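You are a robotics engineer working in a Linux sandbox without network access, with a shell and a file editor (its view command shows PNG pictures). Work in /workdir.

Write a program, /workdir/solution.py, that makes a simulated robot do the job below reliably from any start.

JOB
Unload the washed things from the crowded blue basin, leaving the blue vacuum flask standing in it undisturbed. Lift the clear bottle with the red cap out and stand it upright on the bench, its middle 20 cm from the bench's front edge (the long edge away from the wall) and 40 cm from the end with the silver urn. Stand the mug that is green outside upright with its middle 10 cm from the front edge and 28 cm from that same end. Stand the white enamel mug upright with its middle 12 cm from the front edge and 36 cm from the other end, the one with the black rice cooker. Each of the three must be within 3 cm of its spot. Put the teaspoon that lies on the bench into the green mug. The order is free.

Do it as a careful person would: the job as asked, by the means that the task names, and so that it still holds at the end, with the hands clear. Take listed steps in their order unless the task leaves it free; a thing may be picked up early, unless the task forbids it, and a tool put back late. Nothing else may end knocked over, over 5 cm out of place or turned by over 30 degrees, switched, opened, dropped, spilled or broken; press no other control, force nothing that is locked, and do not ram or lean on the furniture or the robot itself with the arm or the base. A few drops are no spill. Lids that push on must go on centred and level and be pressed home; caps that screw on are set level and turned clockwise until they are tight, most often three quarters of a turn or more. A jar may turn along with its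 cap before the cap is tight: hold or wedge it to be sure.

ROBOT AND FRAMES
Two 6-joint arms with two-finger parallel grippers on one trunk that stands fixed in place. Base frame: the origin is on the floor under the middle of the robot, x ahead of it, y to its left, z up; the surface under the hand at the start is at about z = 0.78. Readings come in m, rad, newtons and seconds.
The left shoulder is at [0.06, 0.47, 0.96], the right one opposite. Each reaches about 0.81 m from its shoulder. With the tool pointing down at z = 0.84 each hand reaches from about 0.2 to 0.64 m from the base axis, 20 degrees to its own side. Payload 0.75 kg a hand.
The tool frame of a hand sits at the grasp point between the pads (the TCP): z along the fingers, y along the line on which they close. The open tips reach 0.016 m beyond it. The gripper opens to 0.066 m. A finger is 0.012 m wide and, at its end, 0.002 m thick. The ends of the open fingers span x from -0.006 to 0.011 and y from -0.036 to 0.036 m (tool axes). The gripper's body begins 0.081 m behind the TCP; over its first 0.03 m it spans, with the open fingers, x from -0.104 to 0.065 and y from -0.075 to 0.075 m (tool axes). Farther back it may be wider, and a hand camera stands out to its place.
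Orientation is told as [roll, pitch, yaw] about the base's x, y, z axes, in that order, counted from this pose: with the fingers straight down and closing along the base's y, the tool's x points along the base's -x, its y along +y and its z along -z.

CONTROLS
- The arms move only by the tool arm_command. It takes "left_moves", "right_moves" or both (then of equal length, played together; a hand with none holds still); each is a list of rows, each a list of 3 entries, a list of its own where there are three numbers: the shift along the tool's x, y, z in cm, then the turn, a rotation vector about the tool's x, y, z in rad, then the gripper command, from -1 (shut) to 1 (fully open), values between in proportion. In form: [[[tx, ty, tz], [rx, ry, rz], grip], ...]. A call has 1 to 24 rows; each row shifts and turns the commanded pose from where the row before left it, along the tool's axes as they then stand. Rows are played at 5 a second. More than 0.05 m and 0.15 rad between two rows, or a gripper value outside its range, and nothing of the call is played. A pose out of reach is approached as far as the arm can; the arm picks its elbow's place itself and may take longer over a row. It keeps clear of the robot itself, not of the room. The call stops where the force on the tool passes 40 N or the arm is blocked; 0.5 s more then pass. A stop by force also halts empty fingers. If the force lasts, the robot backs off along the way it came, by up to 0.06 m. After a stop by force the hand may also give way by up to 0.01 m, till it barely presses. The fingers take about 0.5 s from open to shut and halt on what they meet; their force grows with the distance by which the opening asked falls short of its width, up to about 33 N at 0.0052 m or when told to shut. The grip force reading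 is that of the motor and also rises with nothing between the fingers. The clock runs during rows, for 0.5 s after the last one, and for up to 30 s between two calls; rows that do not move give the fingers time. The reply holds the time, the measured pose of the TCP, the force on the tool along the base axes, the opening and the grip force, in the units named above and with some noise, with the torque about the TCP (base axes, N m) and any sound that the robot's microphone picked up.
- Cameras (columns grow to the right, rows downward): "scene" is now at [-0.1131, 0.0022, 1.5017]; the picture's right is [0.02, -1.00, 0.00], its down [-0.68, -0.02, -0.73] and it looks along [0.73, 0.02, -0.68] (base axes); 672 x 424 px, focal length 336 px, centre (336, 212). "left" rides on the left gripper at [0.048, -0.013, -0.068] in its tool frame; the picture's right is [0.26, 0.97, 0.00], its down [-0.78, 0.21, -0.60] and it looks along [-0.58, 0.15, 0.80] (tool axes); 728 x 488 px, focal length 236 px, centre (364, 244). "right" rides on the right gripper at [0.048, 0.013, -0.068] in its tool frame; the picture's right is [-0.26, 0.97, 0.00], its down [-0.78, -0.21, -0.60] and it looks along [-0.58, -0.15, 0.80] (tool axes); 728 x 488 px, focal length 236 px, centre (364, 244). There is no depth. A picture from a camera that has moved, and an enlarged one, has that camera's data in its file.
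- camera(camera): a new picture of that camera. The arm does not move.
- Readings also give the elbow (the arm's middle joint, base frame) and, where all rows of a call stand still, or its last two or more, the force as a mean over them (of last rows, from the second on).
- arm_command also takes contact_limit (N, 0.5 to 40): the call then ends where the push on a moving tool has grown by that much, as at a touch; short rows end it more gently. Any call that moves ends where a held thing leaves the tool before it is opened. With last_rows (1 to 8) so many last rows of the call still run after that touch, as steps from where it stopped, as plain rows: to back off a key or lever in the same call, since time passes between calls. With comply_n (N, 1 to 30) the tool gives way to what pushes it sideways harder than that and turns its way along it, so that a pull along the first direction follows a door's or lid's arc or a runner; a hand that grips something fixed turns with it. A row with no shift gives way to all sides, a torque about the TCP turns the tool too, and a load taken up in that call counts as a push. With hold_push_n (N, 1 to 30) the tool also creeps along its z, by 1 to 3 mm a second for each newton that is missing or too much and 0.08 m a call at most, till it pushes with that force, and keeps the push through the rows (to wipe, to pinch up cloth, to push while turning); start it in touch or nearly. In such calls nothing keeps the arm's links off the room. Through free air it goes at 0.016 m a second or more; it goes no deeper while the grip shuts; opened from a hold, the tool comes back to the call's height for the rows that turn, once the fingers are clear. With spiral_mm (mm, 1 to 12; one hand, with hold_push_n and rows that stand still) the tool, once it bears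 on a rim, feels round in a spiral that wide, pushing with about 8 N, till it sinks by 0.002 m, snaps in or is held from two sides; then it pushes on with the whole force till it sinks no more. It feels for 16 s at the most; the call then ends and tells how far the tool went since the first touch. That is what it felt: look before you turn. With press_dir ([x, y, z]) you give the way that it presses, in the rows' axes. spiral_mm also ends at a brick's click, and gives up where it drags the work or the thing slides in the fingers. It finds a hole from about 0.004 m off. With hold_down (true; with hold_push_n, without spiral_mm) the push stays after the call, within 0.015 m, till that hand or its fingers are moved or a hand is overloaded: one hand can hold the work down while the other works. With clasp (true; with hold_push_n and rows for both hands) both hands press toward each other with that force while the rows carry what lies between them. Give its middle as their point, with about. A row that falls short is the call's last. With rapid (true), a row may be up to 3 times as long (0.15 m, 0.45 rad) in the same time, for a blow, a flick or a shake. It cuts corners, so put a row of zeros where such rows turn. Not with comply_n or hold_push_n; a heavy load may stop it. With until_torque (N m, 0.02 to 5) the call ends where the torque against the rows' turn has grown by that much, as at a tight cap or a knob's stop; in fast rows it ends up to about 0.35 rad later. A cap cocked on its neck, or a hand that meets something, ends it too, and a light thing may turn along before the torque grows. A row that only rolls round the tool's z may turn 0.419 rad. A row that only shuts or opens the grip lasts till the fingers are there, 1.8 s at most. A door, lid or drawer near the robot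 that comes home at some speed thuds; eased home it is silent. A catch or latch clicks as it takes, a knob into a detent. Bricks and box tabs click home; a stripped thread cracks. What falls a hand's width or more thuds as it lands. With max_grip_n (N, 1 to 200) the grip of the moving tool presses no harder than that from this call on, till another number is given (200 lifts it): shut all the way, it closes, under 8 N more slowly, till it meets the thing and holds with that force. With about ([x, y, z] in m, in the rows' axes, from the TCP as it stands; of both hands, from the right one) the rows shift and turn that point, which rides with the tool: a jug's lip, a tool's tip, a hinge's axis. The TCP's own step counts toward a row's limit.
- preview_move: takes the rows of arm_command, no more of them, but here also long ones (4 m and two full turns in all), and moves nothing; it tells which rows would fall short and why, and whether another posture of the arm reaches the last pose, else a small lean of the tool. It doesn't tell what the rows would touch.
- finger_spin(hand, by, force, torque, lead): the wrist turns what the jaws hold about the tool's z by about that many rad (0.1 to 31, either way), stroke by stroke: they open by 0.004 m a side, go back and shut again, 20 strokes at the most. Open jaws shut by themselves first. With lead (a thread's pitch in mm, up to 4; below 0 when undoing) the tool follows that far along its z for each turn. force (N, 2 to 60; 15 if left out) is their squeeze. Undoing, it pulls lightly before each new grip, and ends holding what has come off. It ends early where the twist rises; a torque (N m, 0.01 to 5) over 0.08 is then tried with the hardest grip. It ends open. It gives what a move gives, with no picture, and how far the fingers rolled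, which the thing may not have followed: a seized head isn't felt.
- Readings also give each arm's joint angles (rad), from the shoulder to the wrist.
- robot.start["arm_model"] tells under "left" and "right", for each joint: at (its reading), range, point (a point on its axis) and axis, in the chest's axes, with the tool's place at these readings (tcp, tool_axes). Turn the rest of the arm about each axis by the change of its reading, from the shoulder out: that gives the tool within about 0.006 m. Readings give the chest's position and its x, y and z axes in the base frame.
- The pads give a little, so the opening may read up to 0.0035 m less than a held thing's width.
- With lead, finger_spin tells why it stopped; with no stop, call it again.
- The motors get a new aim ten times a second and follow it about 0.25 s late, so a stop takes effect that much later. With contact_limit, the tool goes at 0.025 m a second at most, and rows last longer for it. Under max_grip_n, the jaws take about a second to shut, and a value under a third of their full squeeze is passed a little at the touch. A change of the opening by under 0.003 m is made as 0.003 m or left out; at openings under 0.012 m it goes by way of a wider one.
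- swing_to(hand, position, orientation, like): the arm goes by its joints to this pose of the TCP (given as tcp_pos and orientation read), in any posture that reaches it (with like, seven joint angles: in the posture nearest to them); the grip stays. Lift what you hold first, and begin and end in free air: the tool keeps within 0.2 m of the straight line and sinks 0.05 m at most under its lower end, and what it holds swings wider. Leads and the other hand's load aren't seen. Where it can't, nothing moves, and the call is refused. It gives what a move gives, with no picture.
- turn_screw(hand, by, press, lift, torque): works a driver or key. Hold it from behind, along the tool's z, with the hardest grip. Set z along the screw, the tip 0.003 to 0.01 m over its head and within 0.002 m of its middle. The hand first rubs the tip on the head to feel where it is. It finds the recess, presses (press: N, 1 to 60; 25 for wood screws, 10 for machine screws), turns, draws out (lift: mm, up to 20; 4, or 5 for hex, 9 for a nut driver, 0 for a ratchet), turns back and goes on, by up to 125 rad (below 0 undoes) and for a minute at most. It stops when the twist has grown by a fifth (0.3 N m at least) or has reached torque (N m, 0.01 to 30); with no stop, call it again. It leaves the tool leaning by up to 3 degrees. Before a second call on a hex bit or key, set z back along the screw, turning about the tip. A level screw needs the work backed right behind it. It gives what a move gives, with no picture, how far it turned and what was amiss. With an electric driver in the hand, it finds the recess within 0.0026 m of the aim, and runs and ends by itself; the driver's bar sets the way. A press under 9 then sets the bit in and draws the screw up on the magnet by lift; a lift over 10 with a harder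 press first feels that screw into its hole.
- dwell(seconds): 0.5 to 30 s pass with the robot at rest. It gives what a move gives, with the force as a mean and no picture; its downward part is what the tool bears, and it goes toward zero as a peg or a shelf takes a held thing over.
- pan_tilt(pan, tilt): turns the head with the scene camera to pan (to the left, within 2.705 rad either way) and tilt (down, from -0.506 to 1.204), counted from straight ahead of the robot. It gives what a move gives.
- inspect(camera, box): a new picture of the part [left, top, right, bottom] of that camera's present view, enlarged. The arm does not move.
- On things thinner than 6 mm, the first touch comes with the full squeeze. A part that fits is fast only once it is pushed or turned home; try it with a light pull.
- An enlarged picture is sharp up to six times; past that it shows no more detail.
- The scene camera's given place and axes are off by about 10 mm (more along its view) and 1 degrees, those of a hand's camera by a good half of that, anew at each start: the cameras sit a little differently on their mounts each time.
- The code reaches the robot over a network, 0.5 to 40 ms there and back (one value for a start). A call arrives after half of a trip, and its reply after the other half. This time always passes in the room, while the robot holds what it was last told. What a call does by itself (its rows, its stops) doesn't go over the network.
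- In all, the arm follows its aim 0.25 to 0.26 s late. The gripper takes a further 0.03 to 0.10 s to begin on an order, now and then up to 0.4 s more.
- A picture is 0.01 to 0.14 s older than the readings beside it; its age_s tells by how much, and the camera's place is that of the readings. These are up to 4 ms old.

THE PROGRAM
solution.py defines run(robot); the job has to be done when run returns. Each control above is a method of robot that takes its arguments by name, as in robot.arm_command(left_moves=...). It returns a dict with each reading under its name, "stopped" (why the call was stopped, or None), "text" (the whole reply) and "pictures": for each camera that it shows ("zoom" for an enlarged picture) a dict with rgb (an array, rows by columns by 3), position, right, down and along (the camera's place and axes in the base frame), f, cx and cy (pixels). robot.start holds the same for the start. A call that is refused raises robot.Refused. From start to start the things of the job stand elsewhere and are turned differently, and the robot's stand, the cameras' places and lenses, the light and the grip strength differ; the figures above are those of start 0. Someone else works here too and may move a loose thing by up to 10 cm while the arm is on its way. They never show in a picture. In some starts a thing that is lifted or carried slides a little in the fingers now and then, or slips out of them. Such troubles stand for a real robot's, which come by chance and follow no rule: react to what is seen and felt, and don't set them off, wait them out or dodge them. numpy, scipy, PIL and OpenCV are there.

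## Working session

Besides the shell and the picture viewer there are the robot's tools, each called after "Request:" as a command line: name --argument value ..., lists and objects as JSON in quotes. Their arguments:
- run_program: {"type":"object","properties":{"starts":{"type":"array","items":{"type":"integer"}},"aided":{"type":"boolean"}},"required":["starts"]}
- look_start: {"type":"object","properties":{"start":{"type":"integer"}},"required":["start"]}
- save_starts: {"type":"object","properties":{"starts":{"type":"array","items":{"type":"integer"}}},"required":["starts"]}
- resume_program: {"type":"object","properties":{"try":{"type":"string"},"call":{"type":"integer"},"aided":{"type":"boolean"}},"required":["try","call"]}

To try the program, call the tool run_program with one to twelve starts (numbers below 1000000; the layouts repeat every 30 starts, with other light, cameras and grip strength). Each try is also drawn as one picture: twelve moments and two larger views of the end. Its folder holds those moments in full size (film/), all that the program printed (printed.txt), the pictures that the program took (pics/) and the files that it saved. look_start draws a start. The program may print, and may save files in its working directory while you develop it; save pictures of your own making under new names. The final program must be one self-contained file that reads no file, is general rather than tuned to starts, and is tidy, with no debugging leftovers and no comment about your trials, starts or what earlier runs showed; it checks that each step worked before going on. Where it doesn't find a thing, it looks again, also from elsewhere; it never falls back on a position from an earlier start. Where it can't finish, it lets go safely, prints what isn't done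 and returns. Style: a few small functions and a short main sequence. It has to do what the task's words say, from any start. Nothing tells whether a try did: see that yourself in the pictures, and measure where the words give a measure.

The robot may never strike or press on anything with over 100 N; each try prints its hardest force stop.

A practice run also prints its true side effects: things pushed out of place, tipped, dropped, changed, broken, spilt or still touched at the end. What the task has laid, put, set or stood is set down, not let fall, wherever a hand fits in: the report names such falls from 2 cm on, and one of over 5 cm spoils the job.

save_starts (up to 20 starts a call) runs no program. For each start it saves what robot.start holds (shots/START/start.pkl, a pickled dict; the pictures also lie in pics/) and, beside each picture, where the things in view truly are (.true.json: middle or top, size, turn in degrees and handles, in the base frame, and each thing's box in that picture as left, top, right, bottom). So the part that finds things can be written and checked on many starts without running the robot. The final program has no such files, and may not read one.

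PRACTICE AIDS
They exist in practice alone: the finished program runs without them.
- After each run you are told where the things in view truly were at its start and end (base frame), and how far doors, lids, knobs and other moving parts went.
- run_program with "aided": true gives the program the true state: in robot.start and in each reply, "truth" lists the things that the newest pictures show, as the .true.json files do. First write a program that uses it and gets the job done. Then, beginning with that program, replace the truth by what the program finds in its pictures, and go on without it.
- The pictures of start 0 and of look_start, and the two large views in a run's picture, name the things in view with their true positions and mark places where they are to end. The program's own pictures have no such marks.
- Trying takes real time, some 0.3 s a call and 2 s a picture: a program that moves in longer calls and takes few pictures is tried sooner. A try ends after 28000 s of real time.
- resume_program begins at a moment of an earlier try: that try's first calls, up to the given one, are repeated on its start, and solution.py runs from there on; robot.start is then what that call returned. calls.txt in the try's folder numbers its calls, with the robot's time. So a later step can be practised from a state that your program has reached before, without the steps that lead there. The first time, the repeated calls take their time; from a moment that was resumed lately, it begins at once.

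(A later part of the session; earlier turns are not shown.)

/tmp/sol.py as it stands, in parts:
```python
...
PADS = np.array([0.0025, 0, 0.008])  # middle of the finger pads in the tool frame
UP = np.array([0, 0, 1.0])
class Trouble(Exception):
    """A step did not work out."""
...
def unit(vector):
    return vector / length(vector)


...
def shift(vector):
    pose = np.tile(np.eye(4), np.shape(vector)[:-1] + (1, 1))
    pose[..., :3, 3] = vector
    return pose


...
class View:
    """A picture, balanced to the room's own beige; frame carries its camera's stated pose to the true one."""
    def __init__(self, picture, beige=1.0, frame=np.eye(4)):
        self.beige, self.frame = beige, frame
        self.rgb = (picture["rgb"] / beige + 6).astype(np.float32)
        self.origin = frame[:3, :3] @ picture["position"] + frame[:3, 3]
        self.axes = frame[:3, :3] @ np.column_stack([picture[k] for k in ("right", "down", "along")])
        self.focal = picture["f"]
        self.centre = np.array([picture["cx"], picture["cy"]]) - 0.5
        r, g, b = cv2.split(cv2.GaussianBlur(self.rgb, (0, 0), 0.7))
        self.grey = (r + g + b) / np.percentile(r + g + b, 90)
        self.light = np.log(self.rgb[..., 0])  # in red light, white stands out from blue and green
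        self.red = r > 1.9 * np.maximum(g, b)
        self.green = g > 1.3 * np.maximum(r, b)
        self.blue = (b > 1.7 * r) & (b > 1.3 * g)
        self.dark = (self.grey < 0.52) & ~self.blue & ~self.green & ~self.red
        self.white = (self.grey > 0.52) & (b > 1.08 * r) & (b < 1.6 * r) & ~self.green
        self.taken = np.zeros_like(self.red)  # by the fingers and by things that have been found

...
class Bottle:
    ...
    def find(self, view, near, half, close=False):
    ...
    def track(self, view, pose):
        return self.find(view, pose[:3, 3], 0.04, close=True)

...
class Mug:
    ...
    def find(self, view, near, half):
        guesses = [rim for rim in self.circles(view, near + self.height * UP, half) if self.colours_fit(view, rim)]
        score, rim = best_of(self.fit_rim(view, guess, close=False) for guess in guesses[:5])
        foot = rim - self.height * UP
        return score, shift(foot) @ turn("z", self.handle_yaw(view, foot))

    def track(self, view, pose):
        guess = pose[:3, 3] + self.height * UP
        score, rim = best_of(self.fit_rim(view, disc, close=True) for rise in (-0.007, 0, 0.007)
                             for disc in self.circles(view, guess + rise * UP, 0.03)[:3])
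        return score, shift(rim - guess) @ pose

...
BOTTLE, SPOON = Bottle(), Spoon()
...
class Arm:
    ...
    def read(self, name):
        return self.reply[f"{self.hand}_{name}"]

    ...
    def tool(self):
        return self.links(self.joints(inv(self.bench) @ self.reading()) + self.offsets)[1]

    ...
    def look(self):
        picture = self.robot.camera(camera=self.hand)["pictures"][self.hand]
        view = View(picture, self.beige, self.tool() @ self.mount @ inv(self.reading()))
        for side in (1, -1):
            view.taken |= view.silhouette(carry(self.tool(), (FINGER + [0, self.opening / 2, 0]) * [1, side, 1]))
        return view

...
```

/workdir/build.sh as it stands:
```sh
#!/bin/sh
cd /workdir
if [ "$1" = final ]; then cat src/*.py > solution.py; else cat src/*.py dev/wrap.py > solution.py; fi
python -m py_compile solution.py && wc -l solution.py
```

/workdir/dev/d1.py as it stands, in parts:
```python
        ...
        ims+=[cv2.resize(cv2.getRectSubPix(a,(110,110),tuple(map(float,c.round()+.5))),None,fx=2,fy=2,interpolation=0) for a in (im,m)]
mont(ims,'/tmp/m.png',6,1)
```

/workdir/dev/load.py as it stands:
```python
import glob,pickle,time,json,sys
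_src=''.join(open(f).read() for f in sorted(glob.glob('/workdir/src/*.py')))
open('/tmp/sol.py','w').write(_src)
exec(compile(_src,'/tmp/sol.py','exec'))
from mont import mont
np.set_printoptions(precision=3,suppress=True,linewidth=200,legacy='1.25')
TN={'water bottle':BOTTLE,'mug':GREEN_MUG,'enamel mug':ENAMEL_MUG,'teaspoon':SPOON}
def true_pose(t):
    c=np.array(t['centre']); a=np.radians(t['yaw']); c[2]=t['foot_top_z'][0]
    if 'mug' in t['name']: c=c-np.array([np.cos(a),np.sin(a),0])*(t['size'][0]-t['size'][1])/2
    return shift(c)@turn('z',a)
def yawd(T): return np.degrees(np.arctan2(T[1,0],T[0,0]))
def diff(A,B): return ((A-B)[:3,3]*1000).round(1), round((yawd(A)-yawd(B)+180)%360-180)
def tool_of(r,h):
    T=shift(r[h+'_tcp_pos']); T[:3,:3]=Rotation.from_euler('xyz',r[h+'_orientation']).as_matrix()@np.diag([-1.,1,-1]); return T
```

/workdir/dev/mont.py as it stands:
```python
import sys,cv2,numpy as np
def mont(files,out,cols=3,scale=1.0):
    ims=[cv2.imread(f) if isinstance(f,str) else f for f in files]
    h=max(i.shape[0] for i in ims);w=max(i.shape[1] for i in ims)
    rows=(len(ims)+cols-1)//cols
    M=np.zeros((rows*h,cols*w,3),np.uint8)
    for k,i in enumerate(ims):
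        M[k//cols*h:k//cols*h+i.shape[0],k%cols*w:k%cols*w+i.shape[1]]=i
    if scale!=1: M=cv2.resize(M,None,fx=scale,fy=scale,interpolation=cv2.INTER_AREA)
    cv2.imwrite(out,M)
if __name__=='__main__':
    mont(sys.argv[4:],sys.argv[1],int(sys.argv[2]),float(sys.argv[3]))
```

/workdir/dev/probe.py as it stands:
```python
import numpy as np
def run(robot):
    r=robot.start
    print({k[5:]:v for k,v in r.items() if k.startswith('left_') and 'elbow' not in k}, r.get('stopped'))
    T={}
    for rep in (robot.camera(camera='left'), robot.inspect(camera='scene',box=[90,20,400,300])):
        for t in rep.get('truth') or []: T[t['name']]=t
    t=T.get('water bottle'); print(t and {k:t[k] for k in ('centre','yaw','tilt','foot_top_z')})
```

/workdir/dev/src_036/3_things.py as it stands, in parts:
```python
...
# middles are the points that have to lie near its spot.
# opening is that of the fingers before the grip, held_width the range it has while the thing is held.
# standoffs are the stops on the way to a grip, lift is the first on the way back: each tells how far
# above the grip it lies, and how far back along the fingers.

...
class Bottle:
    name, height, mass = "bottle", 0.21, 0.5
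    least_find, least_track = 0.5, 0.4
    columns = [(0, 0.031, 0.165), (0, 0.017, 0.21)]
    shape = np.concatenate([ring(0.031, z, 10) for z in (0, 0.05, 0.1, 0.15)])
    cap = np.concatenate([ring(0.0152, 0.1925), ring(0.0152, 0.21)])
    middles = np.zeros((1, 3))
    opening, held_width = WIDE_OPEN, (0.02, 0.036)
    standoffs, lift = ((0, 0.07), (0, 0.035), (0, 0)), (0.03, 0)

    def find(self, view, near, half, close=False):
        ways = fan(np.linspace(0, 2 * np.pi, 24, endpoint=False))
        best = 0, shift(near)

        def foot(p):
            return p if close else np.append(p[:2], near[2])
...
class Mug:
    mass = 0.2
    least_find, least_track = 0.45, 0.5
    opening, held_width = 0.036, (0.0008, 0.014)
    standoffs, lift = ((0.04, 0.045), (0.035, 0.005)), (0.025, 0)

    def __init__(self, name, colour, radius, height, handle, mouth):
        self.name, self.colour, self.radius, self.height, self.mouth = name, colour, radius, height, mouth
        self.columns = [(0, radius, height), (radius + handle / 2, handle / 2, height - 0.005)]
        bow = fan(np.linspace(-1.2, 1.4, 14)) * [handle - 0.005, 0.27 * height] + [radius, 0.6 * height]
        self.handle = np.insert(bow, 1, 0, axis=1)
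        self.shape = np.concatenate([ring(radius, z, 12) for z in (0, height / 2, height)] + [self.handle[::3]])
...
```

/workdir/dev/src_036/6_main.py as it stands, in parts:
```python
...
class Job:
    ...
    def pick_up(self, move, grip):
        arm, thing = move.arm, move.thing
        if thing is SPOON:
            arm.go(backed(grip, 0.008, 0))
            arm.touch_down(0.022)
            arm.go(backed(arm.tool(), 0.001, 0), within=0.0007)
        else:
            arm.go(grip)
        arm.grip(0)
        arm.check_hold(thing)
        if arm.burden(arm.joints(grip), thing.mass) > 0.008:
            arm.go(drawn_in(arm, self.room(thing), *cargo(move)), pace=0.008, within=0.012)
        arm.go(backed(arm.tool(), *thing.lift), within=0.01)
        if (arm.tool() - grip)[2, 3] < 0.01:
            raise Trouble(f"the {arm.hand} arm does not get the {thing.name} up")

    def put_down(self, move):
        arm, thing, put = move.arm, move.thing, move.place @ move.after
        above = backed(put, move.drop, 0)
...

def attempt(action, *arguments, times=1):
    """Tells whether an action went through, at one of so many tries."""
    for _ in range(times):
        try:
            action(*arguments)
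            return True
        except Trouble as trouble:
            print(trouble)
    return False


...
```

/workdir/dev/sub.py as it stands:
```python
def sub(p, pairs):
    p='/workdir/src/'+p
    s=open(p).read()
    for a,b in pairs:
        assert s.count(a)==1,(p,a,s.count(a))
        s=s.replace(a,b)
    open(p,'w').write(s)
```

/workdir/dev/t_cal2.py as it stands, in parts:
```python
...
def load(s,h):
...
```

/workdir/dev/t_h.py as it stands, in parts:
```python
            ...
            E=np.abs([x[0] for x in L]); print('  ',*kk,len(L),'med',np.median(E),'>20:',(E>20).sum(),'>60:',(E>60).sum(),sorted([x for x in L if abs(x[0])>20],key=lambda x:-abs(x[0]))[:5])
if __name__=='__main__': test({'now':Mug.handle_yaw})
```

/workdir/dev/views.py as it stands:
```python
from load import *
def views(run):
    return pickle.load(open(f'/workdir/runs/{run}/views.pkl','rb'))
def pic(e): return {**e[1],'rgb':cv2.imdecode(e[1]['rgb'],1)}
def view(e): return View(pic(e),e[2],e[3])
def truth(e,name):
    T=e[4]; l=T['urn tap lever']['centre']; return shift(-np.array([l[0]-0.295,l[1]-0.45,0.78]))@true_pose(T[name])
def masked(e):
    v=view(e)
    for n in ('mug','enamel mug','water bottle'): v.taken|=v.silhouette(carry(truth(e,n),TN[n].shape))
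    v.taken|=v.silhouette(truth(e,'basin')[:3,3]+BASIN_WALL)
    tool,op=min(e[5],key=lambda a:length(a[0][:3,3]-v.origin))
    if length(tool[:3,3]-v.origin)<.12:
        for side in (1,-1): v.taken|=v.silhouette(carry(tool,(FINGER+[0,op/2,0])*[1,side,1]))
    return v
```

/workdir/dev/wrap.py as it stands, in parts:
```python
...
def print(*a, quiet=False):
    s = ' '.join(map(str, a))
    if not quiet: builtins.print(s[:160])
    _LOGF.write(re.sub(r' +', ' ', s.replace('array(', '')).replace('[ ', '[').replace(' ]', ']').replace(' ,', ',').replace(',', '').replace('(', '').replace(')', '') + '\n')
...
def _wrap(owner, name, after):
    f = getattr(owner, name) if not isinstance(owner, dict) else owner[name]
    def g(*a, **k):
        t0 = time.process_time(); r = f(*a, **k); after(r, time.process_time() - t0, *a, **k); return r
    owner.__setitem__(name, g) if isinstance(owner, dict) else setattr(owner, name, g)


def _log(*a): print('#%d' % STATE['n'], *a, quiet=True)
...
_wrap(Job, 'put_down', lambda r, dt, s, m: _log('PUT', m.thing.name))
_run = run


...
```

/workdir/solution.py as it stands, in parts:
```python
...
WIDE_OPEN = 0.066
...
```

Request:
resume_program --try "037_start1015" --call 109 --aided true

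```text
start 1015: the program ran to its end; ended at 287 s after 2 calls; force stops 0; side effects: water is still touched; picture: runs/040_start1015/film.png
truly, at the start (base frame, m): water bottle middle [0.386, 0.085, 0.889], turned 180.0 degrees; tea bench top [0.585, 0.0, 0.78], turned -90.0 degrees; mug middle [0.486, 0.057, 0.831], turned -90.0 degrees; enamel mug middle [0.391, -0.055, 0.824], turned 90.0 degrees; teaspoon middle [0.346, 0.278, 0.787], turned -6.0 degrees; vacuum flask middle [0.496, -0.075, 0.91], turned 180.0 degrees; flask cup middle [0.496, -0.075, 1.016], turned 180.0 degrees; basin middle [0.441, 0.0, 0.855], turned -90.0 degrees; urn tap lever middle [0.57, 0.45, 0.953], turned to 0.0 degrees (shut 0.0, open 60.0); urn lid middle [0.726, 0.45, 1.187], turned -90.0 degrees
truly, at the end (base frame, m): water bottle middle [0.387, 0.087, 0.889], turned 179.0 degrees; tea bench top [0.585, 0.0, 0.78], turned -90.0 degrees; mug middle [0.486, 0.057, 0.831], turned -90.0 degrees; enamel mug middle [0.391, -0.055, 0.824], turned 90.0 degrees; teaspoon middle [0.346, 0.278, 0.787], turned -6.0 degrees; vacuum flask middle [0.496, -0.075, 0.91], turned 180.0 degrees; basin middle [0.441, 0.0, 0.855], turned -90.0 degrees; flask cup middle [0.496, -0.075, 1.016], turned 180.0 degrees; water jug middle [0.706, 0.13, 0.885], turned -90.0 degrees; urn tap lever middle [0.57, 0.45, 0.953], turned to 0.0 degrees (shut 0.0, open 60.0); lid middle [0.736, -0.13, 0.887], turned -90.0 degrees; rice cooker lid middle [0.698, -0.45, 0.995], turned -90.0 degrees; tea tin middle [0.736, -0.13, 0.836], turned -90.0 degrees
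truly, parts that move: urn tap lever turns from 0 (shut) to 60 (open) degrees: 0 at the start, 0 to 0 on the way, 0 at the end; urn heat dial turns from 180 (shut) to 0 (open) degrees: 180 at the start, 180 to 180 on the way, 180 at the end; rice cooker heat dial turns from 210 (shut) to 0 (open) degrees: 210 at the start, 210 to 210 on the way, 210 at the end
{'tcp_pos': [0.3915, 0.0853, 1.0056], 'orientation': [-0.028, -0.944, -0.464], 'wrist_force': [2.2, -1.1, -9.8], 'ft_torque': [-0.1, -0.04, -0.26], 'opening': 0.031, 'finger_force': 0.1, 'joint angles': [1.019, 0.105, 0.0, 1.913, -1.059, 0.48, 1.351]} None
{'centre': [0.387, 0.087, 0.889], 'yaw': 179.0, 'tilt': 1, 'foot_top_z': [0.784, 0.995]}
```

```bash
cd /workdir && ./build.sh final && cd dev && cat > capin.py <<'EOF'
from load import *
def rd(f): return {**json.load(open(f[:-3]+'json')),'rgb':cv2.imread(f)[...,::-1].copy()}
CAM=dict(position=[.048,-.013,-.068],right=[.26,.97,0],down=[-.78,.21,-.60],along=[-.58,.15,.80])
def cap_in_tool(f,tilt=55):
    p=rd(f); A=np.column_stack([p[k] for k in ('right','down','along')]); C=np.column_stack([CAM[k] for k in ('right','down','along')]); u,_,vt=np.linalg.svd(C); C=u@vt
    R=A@C.T; T=shift(np.array(p['position'])-R@CAM['position']); T[:3,:3]=R
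    v=View(p); s,P=BOTTLE.find(v,T[:3,3]-.2*UP+.01*R[:,2],.09,close=True)
    top=P[:3,3]+.21*UP; pads=(T@[*PADS,1])[:3]; fw=unit(R[:,2]*[1,1,0])
    return 'score %.2f pads under top %.1f mm, pads beyond axis %.1f mm, side %.1f'%(s,1000*(top-pads)[2],1000*(pads-top)@fw,1000*(pads-top)@R[:,1])
if __name__=='__main__':
    L=[]
    for f in sys.argv[1:]: print(f[-35:],cap_in_tool(f)); L.append(cv2.imread(f)[60:340,220:540])
    cv2.imwrite('/tmp/m.png',np.hstack(L))
EOF
python capin.py ../runs/037_start1015/pics/135_left.png ../runs/040_start1015/pics/*left.png ../runs/038_start1015/pics/*left.png ../runs/039_start1015/pics/*left.png
```

```text
1232 solution.py
uns/037_start1015/pics/135_left.png score 0.89 pads under top 12.8 mm, pads beyond axis -0.8 mm, side 0.8
uns/040_start1015/pics/139_left.png score 0.79 pads under top 0.1 mm, pads beyond axis 4.3 mm, side 1.3
uns/038_start1015/pics/140_left.png score 0.77 pads under top -5.5 mm, pads beyond axis 3.1 mm, side 1.4
uns/039_start1015/pics/142_left.png score 0.76 pads under top -6.0 mm, pads beyond axis 1.9 mm, side 1.5
```

View /tmp/m.png

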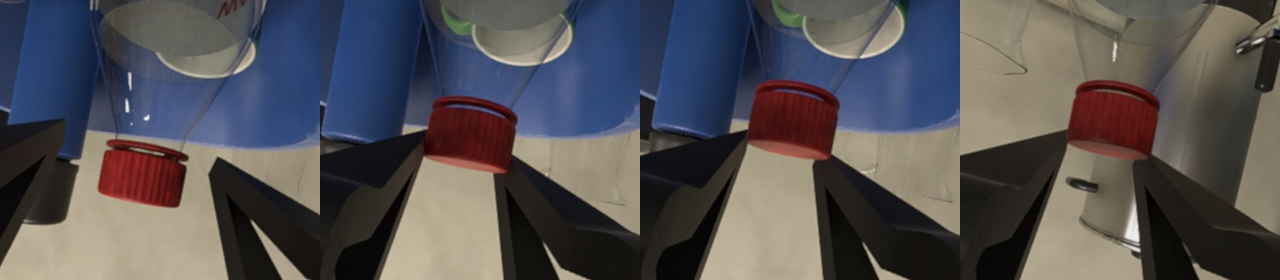

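```bash
cd /workdir && cd dev && python - <<'EOF'
from sub import sub
sub('6_main.py',[('''            raise Trouble(f"the {arm.hand} arm does not get the {thing.name} up")
''','''            raise Trouble(f"the {arm.hand} arm does not get the {thing.name} up")
        if thing is not SPOON and slid_by(move) > 0.012:
            raise Trouble(f"the {thing.name} has slid in the fingers")
'''),
('''def attempt(action''','''def slid_by(move):
    """How much lower than planned the hand's camera shows the thing to hang in the fingers."""
    planned = move.arm.tool() @ inv(move.after)
    score, seen = move.thing.track(move.arm.look(), planned)
    return (planned - seen)[2, 3] if score > move.thing.least_track else 0.0


def attempt(action''')])
s=open('wrap.py').read()
s=s.replace("_run = run\n","_wrap(globals(), 'slid_by', lambda r, dt, m: _log('  SLID', m.thing.name, '%.1f' % (1000 * r), 'cpu %.1f' % dt))\n_run = run\n")
open('wrap.py','w').write(s)
EOF
cd .. && ./build.sh
```

```text
1328 solution.py
```

Request:
run_program --starts '[180,183,187,205]' --aided true

```text
start 180: the program ran to its end; ended at 483 s after 222 calls; force stops 0; side effects: none; picture: runs/041_start180/film.png
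truly, at the start (base frame, m): water bottle middle [0.365, 0.062, 0.889], turned 180.0 degrees; tea bench top [0.535, 0.0, 0.78], turned -90.0 degrees; mug middle [0.465, 0.034, 0.831], turned -90.0 degrees; enamel mug middle [0.37, -0.078, 0.824], turned 90.0 degrees; teaspoon middle [0.261, 0.243, 0.787], turned -95.0 degrees; vacuum flask middle [0.475, -0.098, 0.91], turned -180.0 degrees; flask cup middle [0.475, -0.098, 1.016], turned 180.0 degrees; basin middle [0.42, -0.023, 0.855], turned -90.0 degrees; urn tap lever middle [0.52, 0.45, 0.953], turned to 0.0 degrees (shut 0.0, open 60.0); water jug middle [0.685, 0.107, 0.885], turned -90.0 degrees
truly, at the end (base frame, m): water bottle middle [0.429, 0.249, 0.885], turned -151.0 degrees; tea bench top [0.535, 0.0, 0.78], turned -90.0 degrees; mug middle [0.334, 0.367, 0.827], turned -23.0 degrees; enamel mug middle [0.357, -0.294, 0.82], turned -28.0 degrees; teaspoon middle [0.328, 0.394, 0.851], turned -121.0 degrees; vacuum flask middle [0.475, -0.098, 0.91], turned -180.0 degrees; urn lid middle [0.676, 0.45, 1.187], turned -90.0 degrees; urn tap lever middle [0.52, 0.45, 0.953], turned to 0.0 degrees (shut 0.0, open 60.0); rice cooker lid middle [0.648, -0.45, 0.995], turned -90.0 degrees; flask cup middle [0.475, -0.098, 1.016], turned 180.0 degrees
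truly, parts that move: urn tap lever turns from 0 (shut) to 60 (open) degrees: 0 at the start, 0 to 0 on the way, 0 at the end; urn heat dial turns from 180 (shut) to 0 (open) degrees: 180 at the start, 180 to 180 on the way, 180 at the end; rice cooker heat dial turns from 210 (shut) to 0 (open) degrees: 210 at the start, 210 to 210 on the way, 210 at the end

start 183: the program ran to its end; ended at 542 s after 279 calls; force stops 0; side effects: none; picture: runs/041_start183/film.png
truly, at the start (base frame, m): water bottle middle [0.465, -0.004, 0.889], turned 180.0 degrees; mug middle [0.565, -0.032, 0.831], turned -90.0 degrees; enamel mug middle [0.47, -0.144, 0.824], turned 90.0 degrees; teaspoon middle [0.388, 0.135, 0.787], turned -167.0 degrees; vacuum flask middle [0.575, -0.164, 0.91], turned -180.0 degrees; flask cup middle [0.575, -0.164, 1.016], turned 180.0 degrees; basin middle [0.52, -0.089, 0.855], turned -90.0 degrees
truly, at the end (base frame, m): water bottle middle [0.538, 0.198, 0.885], turned -150.0 degrees; tea bench top [0.635, -0.05, 0.78], turned -90.0 degrees; mug middle [0.435, 0.313, 0.827], turned -37.0 degrees; enamel mug middle [0.455, -0.339, 0.82], turned -10.0 degrees; teaspoon middle [0.427, 0.346, 0.851], turned -117.0 degrees; vacuum flask middle [0.575, -0.164, 0.91], turned -180.0 degrees; urn tap lever middle [0.62, 0.4, 0.953], turned to 0.0 degrees (shut 0.0, open 60.0); urn lid middle [0.776, 0.4, 1.187], turned -90.0 degrees; flask cup middle [0.575, -0.164, 1.016], turned -180.0 degrees
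truly, parts that move: urn tap lever turns from 0 (shut) to 60 (open) degrees: 0 at the start, 0 to 0 on the way, 0 at the end; urn heat dial turns from 180 (shut) to 0 (open) degrees: 180 at the start, 180 to 180 on the way, 180 at the end; rice cooker heat dial turns from 210 (shut) to 0 (open) degrees: 210 at the start, 210 to 210 on the way, 210 at the end

start 187: the program ran to its end; ended at 567 s after 280 calls; force stops 0; side effects: none; picture: runs/041_start187/film.png
truly, at the start (base frame, m): water bottle middle [0.415, 0.009, 0.889], turned 180.0 degrees; tea bench top [0.585, -0.05, 0.78], turned -90.0 degrees; mug middle [0.515, -0.019, 0.831], turned -90.0 degrees; enamel mug middle [0.42, -0.131, 0.824], turned 90.0 degrees; teaspoon middle [0.475, 0.134, 0.787], turned 180.0 degrees; vacuum flask middle [0.525, -0.151, 0.91], turned -180.0 degrees; flask cup middle [0.525, -0.151, 1.016], turned 180.0 degrees; basin middle [0.47, -0.076, 0.855], turned -90.0 degrees; urn tap lever middle [0.57, 0.4, 0.953], turned to 0.0 degrees (shut 0.0, open 60.0)
truly, at the end (base frame, m): water bottle middle [0.484, 0.198, 0.885], turned -151.0 degrees; tea bench top [0.585, -0.05, 0.78], turned -90.0 degrees; mug middle [0.383, 0.307, 0.827], turned -79.0 degrees; enamel mug middle [0.401, -0.34, 0.82], turned -8.0 degrees; teaspoon middle [0.403, 0.34, 0.855], turned -146.0 degrees; vacuum flask middle [0.525, -0.151, 0.91], turned -180.0 degrees; urn lid middle [0.726, 0.4, 1.187], turned -90.0 degrees; urn tap lever middle [0.57, 0.4, 0.953], turned to 0.0 degrees (shut 0.0, open 60.0); flask cup middle [0.525, -0.151, 1.016], turned 180.0 degrees; rice cooker lid middle [0.698, -0.5, 0.995], turned -90.0 degrees
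truly, parts that move: urn tap lever turns from 0 (shut) to 60 (open) degrees: 0 at the start, 0 to 0 on the way, 0 at the end; urn heat dial turns from 180 (shut) to 0 (open) degrees: 180 at the start, 180 to 180 on the way, 180 at the end; rice cooker heat dial turns from 210 (shut) to 0 (open) degrees: 210 at the start, 210 to 210 on the way, 210 at the end
the left arm stopped in row 9 (left hand): the held thing left the tool; the commanded pose is now the measured one
the green mug did not get to its place

start 205: the program ran to its end; ended at 573 s after 284 calls; force stops 0; side effects: none; picture: runs/041_start205/film.png
truly, at the start (base frame, m): water bottle middle [0.386, 0.085, 0.889], turned 180.0 degrees; tea bench top [0.585, 0.0, 0.78], turned -90.0 degrees; mug middle [0.486, 0.057, 0.831], turned -90.0 degrees; enamel mug middle [0.391, -0.055, 0.824], turned 90.0 degrees; teaspoon middle [0.346, 0.278, 0.787], turned -6.0 degrees; vacuum flask middle [0.496, -0.075, 0.91], turned 180.0 degrees; flask cup middle [0.496, -0.075, 1.016], turned 180.0 degrees; basin middle [0.441, 0.0, 0.855], turned -90.0 degrees; water jug middle [0.706, 0.13, 0.885], turned -90.0 degrees; urn lid middle [0.726, 0.45, 1.187], turned -90.0 degrees
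truly, at the end (base frame, m): water bottle middle [0.478, 0.248, 0.885], turned -147.0 degrees; tea bench top [0.585, 0.0, 0.78], turned -90.0 degrees; mug middle [0.382, 0.372, 0.827], turned -20.0 degrees; enamel mug middle [0.407, -0.288, 0.82], turned -33.0 degrees; teaspoon middle [0.372, 0.357, 0.851], turned 97.0 degrees; vacuum flask middle [0.496, -0.075, 0.91], turned 180.0 degrees; urn lid middle [0.726, 0.45, 1.187], turned -90.0 degrees; urn tap lever middle [0.57, 0.45, 0.953], turned to 0.0 degrees (shut 0.0, open 60.0); rice cooker lid middle [0.698, -0.45, 0.995], turned -90.0 degrees
truly, parts that move: urn tap lever turns from 0 (shut) to 60 (open) degrees: 0 at the start, 0 to 0 on the way, 0 at the end; urn heat dial turns from 180 (shut) to 0 (open) degrees: 180 at the start, 180 to 180 on the way, 180 at the end; rice cooker heat dial turns from 210 (shut) to 0 (open) degrees: 210 at the start, 210 to 210 on the way, 210 at the end
the left arm stopped in row 11 (left hand): the held thing left the tool; the commanded pose is now the measured one
the teaspoon did not get to its place
```

```bash
cd /workdir && for r in runs/041_*; do echo $r; grep -B1 SLID $r/log.txt | grep -v '^--' | cut -c1-150; done
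```

```text
runs/041_start180
#113 v48 CLOSE bottle 0.88 [0.139 0.063 0.035] 0 true [0.142 0.061 0.033] 180.0 2
#113 SLID bottle -0.8 cpu 0.0
#148 v54 CLOSE green mug 0.72 [0.239 0.056 0.019] -92 true [0.238 0.057 0.016] -86.0 2
#148 SLID green mug 0.0 cpu 0.2
#179 v60 CLOSE enamel mug 0.78 [0.141 -0.094 0.017] 88 true [0.141 -0.093 0.014] 90.0 4
#179 SLID enamel mug 7.7 cpu 0.3
runs/041_start183
#153 v53 CLOSE bottle 0.83 [0.131 0.05 0.036] 0 true [0.135 0.048 0.034] -180.0 3
#153 SLID bottle 0.4 cpu 0.0
#191 v59 CLOSE green mug 0.35 [0.214 0.028 0.031] -91 true [0.227 0.046 0.017] -85.0 14
#191 SLID green mug 0.0 cpu 0.4
#228 v65 CLOSE enamel mug 0.79 [0.142 -0.105 0.032] 84 true [0.146 -0.109 0.027] 89.0 5
#228 SLID enamel mug 4.4 cpu 0.2
runs/041_start187
#148 v53 CLOSE bottle 0.82 [0.138 0.058 0.035] 0 true [0.142 0.055 0.032] 179.0 2
#148 SLID bottle -0.1 cpu 0.0
#180 v59 CLOSE green mug 0.49 [0.194 0.049 0.018] -92 true [0.2 0.054 0.001] -90.0 5
#180 SLID green mug 0.0 cpu 0.3
#200 v65 CLOSE green mug 0.62 [0.178 0.04 0.02] -92 true [0.171 0.038 0.011] -96.0 8
#200 SLID green mug 0.8 cpu 0.1
#230 v71 CLOSE enamel mug 0.74 [0.146 -0.091 0.032] 83 true [0.145 -0.094 0.027] 89.0 3
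#230 SLID enamel mug 6.9 cpu 0.2
runs/041_start205
#110 v48 CLOSE bottle 0.75 [0.107 0.082 0.034] 0 true [0.111 0.081 0.033] 179.0 1
#110 SLID bottle -0.2 cpu 0.0
#142 v54 CLOSE green mug 0.69 [0.21 0.081 0.027] -92 true [0.215 0.079 0.023] -85.0 7
#142 SLID green mug 1.0 cpu 0.3
#174 v60 CLOSE enamel mug 0.61 [0.112 -0.069 0.024] 88 true [0.11 -0.066 0.015] 85.0 9
#174 SLID enamel mug -1.1 cpu 0.1
```

```bash
cd /workdir; cd dev && python - <<'EOF'
from views import *
L=[]
for run,idx in (('041_start180',(54,60)),('041_start183',(59,65)),('041_start187',(59,65)),('041_start205',(54,60))):
    V=views(run)
    for i in idx: L.append(cv2.resize(pic(V[i])['rgb'][0:400,100:640,::-1],(324,240),interpolation=cv2.INTER_AREA))
cv2.imwrite('/tmp/m.png',np.vstack([np.hstack(L[:4]),np.hstack(L[4:])]))
EOF
grep -A22 "MOVE green" ../runs/041_start183/log.txt | cut -c1-170; grep -A16 "MOVE green" ../runs/041_start187/log.txt | head -17| cut -c1-170
```

```text
#174 MOVE green mug left cost 0.059 grip [0.022 -0.033 0.089] z[0.35 0.51 -0.78] y[-0.59 0.77 0.24] place [0.093 0.377 0.] -45 cpu 1.1
#175 grip 0.036 0.036 [4.5 -0.7 -0.3]
#175 route M 0.89 gap 0.038 strain 0.00 top 0.50 cpu 1.7
#179 go [0.186 0.032 0.168] err [-0.4 -0.7 -0.1 0.3 0.6 0.2] op 0.036
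#180 v57 CLOSE green mug 0.99 [0.24 0.034 0.006] -92 true [0.24 0.037 0.004] -90.0 0
#183 go [0.204 0.015 0.133] err [-0.5 -3.1 2. -0.7 -0.1 0.3] op 0.036
#184 v58 CLOSE green mug 0.99 [0.241 0.033 0.005] -92 true [0.24 0.037 0.004] -90.0 0
#186 go [0.207 0.013 0.094] err [-0.5 -0.3 -0.5 0.3 0.2 0.1] op 0.036
#187 grip 0 0.0066 [-18.7 21.7 0.1]
#188 go [0.187 0.013 0.1] err [2.8 2.5 -8.4 0.3 -0.1 -0.] op 0.0066
#190 go [0.19 0.015 0.116] err [1.6 0.4 -1.7 0.2 -0.2 0.1] op 0.0063
#191 v59 CLOSE green mug 0.35 [0.214 0.028 0.031] -91 true [0.227 0.046 0.017] -85.0 14
#191 SLID green mug 0.0 cpu 0.4
#191 route M 1.07 gap 0.018 strain 0.00 top 0.31 cpu 1.8
#194 go [0.086 0.34 0.129] err [0.2 -0.1 1.9 -0.2 -0. 0.1] op 0.0063
#196 go [0.086 0.34 0.101] err [0.8 1.9 -0.5 0.1 0.1 0.8] op 0.0063
#206 touch True [0.092 0.34 0.092] [-1.7 -1.1 8.2]
#206 steps ['101.0/0' '101.8/2' '101.5/3' '99.4/3' '97.7/3' '96.5/3' '94.8/4' '92.8/3' '92.4/8' '92.2/8']
#206 PUT green mug
#207 grip 0.036 0.0363 [4.9 -2.7 1.9]
#209 go [0.09 0.34 0.132] err [0.5 0.1 0.8 -0.1 0.2 -0.1] op 0.0363
#210 go [0.066 0.343 0.169] err [-0.8 -1.2 0.1 -0.2 -0.4 0.2] op 0.0363
#210 route M 0.39 gap 0.056 strain 0.00 top 0.49 cpu 1.3
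#168 MOVE green mug left cost 0.026 grip [0.022 -0.031 0.089] z[0.25 0.34 -0.91] y[-0.6 0.79 0.12] place [0.098 0.379 0.] -75 cpu 0.7
#169 grip 0.036 0.0359 [1.3 0.1 -6.1]
#169 route M 0.88 gap 0.055 strain 0.00 top 0.50 cpu 1.6
#171 go [0.196 0.04 0.174] err [1.1 1.7 -5. 0.5 0.5 0.2] op 0.0359
#172 v57 CLOSE green mug 0.99 [0.24 0.049 0.006] -92 true [0.24 0.05 0.004] -90.0 0
#174 go [0.207 0.029 0.135] err [1.4 -1.5 0.9 -0.2 -0.2 -0.] op 0.0359
#175 v58 CLOSE green mug 0.92 [0.241 0.048 0.006] -92 true [0.24 0.05 0.004] -90.0 0
#176 go [0.209 0.027 0.095] err [-0.4 2.4 -1.2 0.4 0.4 -0.1] op 0.0359
#177 grip 0 0.0054 [7.8 -9.9 7.3]
#178 go [0.169 0.03 0.101] err [1.8 0.9 -7.9 0.3 -0.1 -0.3] op 0.0054
#179 go [0.171 0.031 0.118] err [-6.4 -0.5 -5.4 0.7 1.1 -0.1] op 0.0051
#180 v59 CLOSE green mug 0.49 [0.194 0.049 0.018] -92 true [0.2 0.054 0.001] -90.0 5
#180 SLID green mug 0.0 cpu 0.3
#180 route M 1.00 gap 0.018 strain 0.00 top 0.32 cpu 1.7
 #181 arm_command ['stopped in row 9 left hand: the held thing left the tool; the commanded pose is now the measured one'] [0.951 0.625 0.0 1.007 0.009 1.079 -0.147] [-0.
the left arm stopped in row 9 left hand: the held thing left the tool; the commanded pose is now the measured one
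#182 grip 0.036 0.0359 [-9.2 14.2 -5.8]
```

View /tmp/m.png

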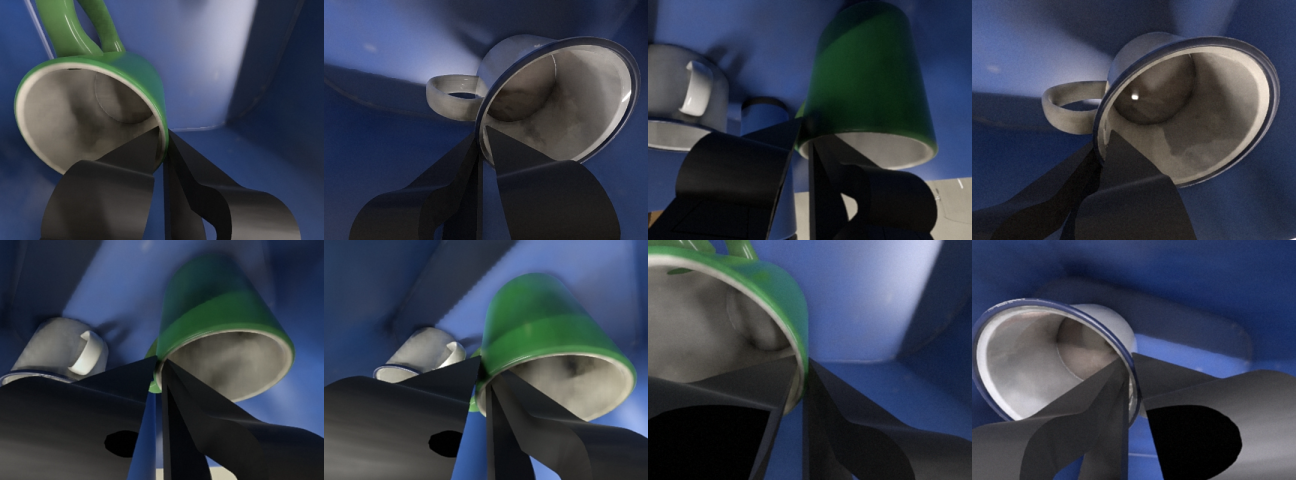

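```bash
cd /workdir/dev && python - <<'EOF'
from sub import sub
sub('6_main.py',[('slid_by(move) > 0.012:','slid_by(move) > thing.most_slide:')])
sub('3_things.py',[('''    opening, held_width = WIDE_OPEN, (0.02, 0.036)''','''    opening, held_width, most_slide = WIDE_OPEN, (0.02, 0.036), 0.007'''),
('''    opening, held_width = 0.036, (0.0008, 0.014)''','''    opening, held_width, most_slide = 0.036, (0.0008, 0.014), 0.012'''),
('''# opening is that of the fingers before the grip, held_width the range it has while the thing is held.
''','''# opening is that of the fingers before the grip, held_width the range it has while the thing is held.
# A vessel that has slid down in the fingers by more than most_slide is set back and gripped anew.
''')])
EOF
cd .. && ./build.sh && cat >> solution.py <<'EOF'
_sb, _faked = slid_by, set()
def slid_by(m):
    r = _sb(m)
    if m.thing.name in _faked: return r
    _faked.add(m.thing.name); return 0.02
EOF
```

```text
1329 solution.py
```

Request:
run_program --starts '[213,189,195]' --aided true

```text
start 213: the program ran to its end; ended at 770 s after 447 calls; force stops 0; side effects: none; picture: runs/042_start213/film.png
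truly, at the start (base frame, m): water bottle middle [0.465, -0.004, 0.889], turned 180.0 degrees; tea bench top [0.635, -0.05, 0.78], turned -90.0 degrees; mug middle [0.565, -0.032, 0.831], turned -90.0 degrees; enamel mug middle [0.47, -0.144, 0.824], turned 90.0 degrees; teaspoon middle [0.388, 0.135, 0.787], turned -167.0 degrees; vacuum flask middle [0.575, -0.164, 0.91], turned -180.0 degrees; flask cup middle [0.575, -0.164, 1.016], turned 180.0 degrees; basin middle [0.52, -0.089, 0.855], turned -90.0 degrees
truly, at the end (base frame, m): water bottle middle [0.531, 0.188, 0.885], turned -168.0 degrees; tea bench top [0.635, -0.05, 0.78], turned -90.0 degrees; mug middle [0.436, 0.319, 0.827], turned -83.0 degrees; enamel mug middle [0.457, -0.338, 0.82], turned -7.0 degrees; teaspoon middle [0.444, 0.358, 0.852], turned -115.0 degrees; vacuum flask middle [0.575, -0.164, 0.91], turned -180.0 degrees; urn lid middle [0.776, 0.4, 1.187], turned -90.0 degrees; urn tap lever middle [0.62, 0.4, 0.953], turned to 0.0 degrees (shut 0.0, open 60.0); flask cup middle [0.575, -0.164, 1.016], turned -180.0 degrees
truly, parts that move: urn tap lever turns from 0 (shut) to 60 (open) degrees: 0 at the start, 0 to 0 on the way, 0 at the end; urn heat dial turns from 180 (shut) to 0 (open) degrees: 180 at the start, 180 to 180 on the way, 180 at the end; rice cooker heat dial turns from 210 (shut) to 0 (open) degrees: 210 at the start, 210 to 210 on the way, 210 at the end
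the left arm stopped in row 1 (left hand): the held thing left the tool; the commanded pose is now the measured one
the teaspoon did not get to its place
the bottle has slid in the fingers
the bottle did not get to its place
the green mug has slid in the fingers
the green mug did not get to its place
the enamel mug has slid in the fingers
the enamel mug did not get to its place

start 189: the program ran to its end; ended at 725 s after 418 calls; force stops 0; side effects: none; picture: runs/042_start189/film.png
truly, at the start (base frame, m): water bottle middle [0.465, 0.107, 0.889], turned 180.0 degrees; tea bench top [0.635, 0.0, 0.78], turned -90.0 degrees; mug middle [0.565, 0.079, 0.831], turned -90.0 degrees; enamel mug middle [0.47, -0.033, 0.824], turned 90.0 degrees; teaspoon middle [0.41, 0.262, 0.787], turned -180.0 degrees; vacuum flask middle [0.575, -0.053, 0.91], turned -180.0 degrees; flask cup middle [0.575, -0.053, 1.016], turned 180.0 degrees; basin middle [0.52, 0.022, 0.855], turned -90.0 degrees; urn tap lever middle [0.62, 0.45, 0.953], turned to 0.0 degrees (shut 0.0, open 60.0)
truly, at the end (base frame, m): water bottle middle [0.531, 0.25, 0.885], turned -179.0 degrees; tea bench top [0.635, 0.0, 0.78], turned -90.0 degrees; mug middle [0.43, 0.363, 0.827], turned -71.0 degrees; enamel mug middle [0.445, -0.287, 0.82], turned 51.0 degrees; teaspoon middle [0.436, 0.4, 0.852], turned -115.0 degrees; vacuum flask middle [0.575, -0.053, 0.91], turned 180.0 degrees; urn lid middle [0.776, 0.45, 1.187], turned -90.0 degrees; urn tap lever middle [0.62, 0.45, 0.953], turned to 0.0 degrees (shut 0.0, open 60.0)
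truly, parts that move: urn tap lever turns from 0 (shut) to 60 (open) degrees: 0 at the start, 0 to 0 on the way, 0 at the end; urn heat dial turns from 180 (shut) to 0 (open) degrees: 180 at the start, 180 to 180 on the way, 180 at the end; rice cooker heat dial turns from 210 (shut) to 0 (open) degrees: 210 at the start, 210 to 210 on the way, 210 at the end
the bottle has slid in the fingers
the bottle did not get to its place
the green mug has slid in the fingers
the green mug did not get to its place
the enamel mug has slid in the fingers
the enamel mug did not get to its place

start 195: the program ran to its end; ended at 680 s after 384 calls; force stops 0; side effects: none; picture: runs/042_start195/film.png
truly, at the start (base frame, m): water bottle middle [0.415, -0.054, 0.889], turned 180.0 degrees; mug middle [0.515, -0.082, 0.831], turned -90.0 degrees; enamel mug middle [0.42, -0.194, 0.824], turned 90.0 degrees; teaspoon middle [0.346, 0.116, 0.787], turned -21.0 degrees; vacuum flask middle [0.525, -0.214, 0.91], turned -180.0 degrees; flask cup middle [0.525, -0.214, 1.016], turned 180.0 degrees; basin middle [0.47, -0.139, 0.855], turned -90.0 degrees
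truly, at the end (base frame, m): water bottle middle [0.492, 0.148, 0.885], turned -150.0 degrees; tea bench top [0.585, -0.1, 0.78], turned -90.0 degrees; mug middle [0.382, 0.262, 0.827], turned -14.0 degrees; enamel mug middle [0.405, -0.394, 0.82], turned -27.0 degrees; teaspoon middle [0.355, 0.248, 0.85], turned 65.0 degrees; vacuum flask middle [0.525, -0.214, 0.91], turned -180.0 degrees; urn lid middle [0.726, 0.35, 1.187], turned -90.0 degrees; flask cup middle [0.525, -0.214, 1.016], turned -180.0 degrees; urn tap lever middle [0.57, 0.35, 0.953], turned to 0.0 degrees (shut 0.0, open 60.0); rice cooker lid middle [0.698, -0.55, 0.995], turned -90.0 degrees
truly, parts that move: urn tap lever turns from 0 (shut) to 60 (open) degrees: 0 at the start, 0 to 0 on the way, 0 at the end; urn heat dial turns from 180 (shut) to 0 (open) degrees: 180 at the start, 180 to 180 on the way, 180 at the end; rice cooker heat dial turns from 210 (shut) to 0 (open) degrees: 210 at the start, 210 to 210 on the way, 210 at the end
the bottle has slid in the fingers
the bottle did not get to its place
the green mug has slid in the fingers
the green mug did not get to its place
the enamel mug has slid in the fingers
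the enamel mug did not get to its place
```

```bash
cd /workdir && for r in runs/042_*; do echo $r; grep -B1 SLID $r/log.txt | grep -v '^--' | paste - - | awk '{$1="";print}' | sed 's/CLOSE//; s/#.*SLID [a-z]* *\(mug\)*/ SLID/; s/cpu.*//' | cut -c1-150; done
```

```text
runs/042_start189
 v53  bottle 0.78 [0.142 0.11 0.035] 0 true [0.143 0.108 0.033] -179.0 1  SLID-1.4 
 v60  bottle 0.81 [0.154 0.095 0.035] 0 true [0.158 0.096 0.034] -179.0 1  SLID-2.3 
 v66  green mug 0.67 [0.244 0.093 0.036] -92 true [0.248 0.098 0.027] -93.0 7  SLID 2.1 
 v72  green mug 0.64 [0.255 0.092 0.029] -108 true [0.255 0.096 0.025] -104.0 3  SLID -0.9 
 v78  enamel mug 0.75 [0.145 -0.045 0.025] 84 true [0.144 -0.043 0.022] 90.0 5  SLID 4.9 
 v84  enamel mug 0.49 [0.142 -0.049 0.024] 84 true [0.141 -0.046 0.012] 88.0 8  SLID 0.0 
runs/042_start195
 v48  bottle 0.79 [0.127 0.058 0.036] 0 true [0.129 0.054 0.033] -179.0 3  SLID2.2 
 v55  bottle 0.78 [0.121 0.059 0.035] 0 true [0.131 0.051 0.031] -180.0 7  SLID2.9 
 v61  green mug 0.32 [0.248 0.03 0.03] -91 true [0.235 0.039 0.015] -94.0 14  SLID 0.0 
 v67  green mug 0.31 [0.262 0.013 0.039] -112 true [0.228 0.042 0.018] -110.0 14  SLID 0.0 
 v73  enamel mug 0.69 [0.138 -0.102 0.028] 87 true [0.143 -0.113 0.011] 89.0 14  SLID 2.7 
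 v79  enamel mug 0.71 [0.15 -0.111 0.024] 80 true [0.15 -0.117 0.018] 83.0 5  SLID 6.8 
runs/042_start213
 v58  bottle 0.81 [0.125 0.056 0.035] 0 true [0.134 0.05 0.031] 178.0 6  SLID-0.3 
 v65  bottle 0.83 [0.124 0.056 0.037] 0 true [0.13 0.048 0.034] 177.0 5  SLID0.2 
 v71  green mug 0.28 [0.238 0.023 0.032] -87 true [0.237 0.044 0.021] -82.0 15  SLID 0.0 
 v77  green mug 0.29 [0.15 0.111 0.051] -80 true [0.237 0.048 0.02] -77.0 19  SLID 0.0 
 v83  enamel mug 0.72 [0.142 -0.104 0.03] 84 true [0.144 -0.108 0.024] 91.0 4  SLID 3.6 
 v89  enamel mug 0.72 [0.145 -0.108 0.024] 84 true [0.147 -0.113 0.017] 92.0 5  SLID 5.7 
```

```bash
cd /workdir && ./build.sh final && cp -r src dev/src_043 && diff -r dev/src_036 src; grep -c "development only" solution.py; awk 'length>120' solution.py | wc -l
```

```text
1242 solution.py
diff -r dev/src_036/3_things.py src/3_things.py
8a9
> # A vessel that has slid down in the fingers by more than most_slide is set back and gripped anew.
22c23
<     opening, held_width = WIDE_OPEN, (0.02, 0.036)
---
>     opening, held_width, most_slide = WIDE_OPEN, (0.02, 0.036), 0.007
53c54
<     opening, held_width = 0.036, (0.0008, 0.014)
---
>     opening, held_width, most_slide = 0.036, (0.0008, 0.014), 0.012
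diff -r dev/src_036/6_main.py src/6_main.py
210a211,212
>         if thing is not SPOON and slid_by(move) > thing.most_slide:
>             raise Trouble(f"the {thing.name} has slid in the fingers")
289a292,298
> 
> 
> def slid_by(move):
>     """How much lower than planned the hand's camera shows the thing to hang in the fingers."""
>     planned = move.arm.tool() @ inv(move.after)
>     score, seen = move.thing.track(move.arm.look(), planned)
>     return (planned - seen)[2, 3] if score > move.thing.least_track else 0.0
0
0
```

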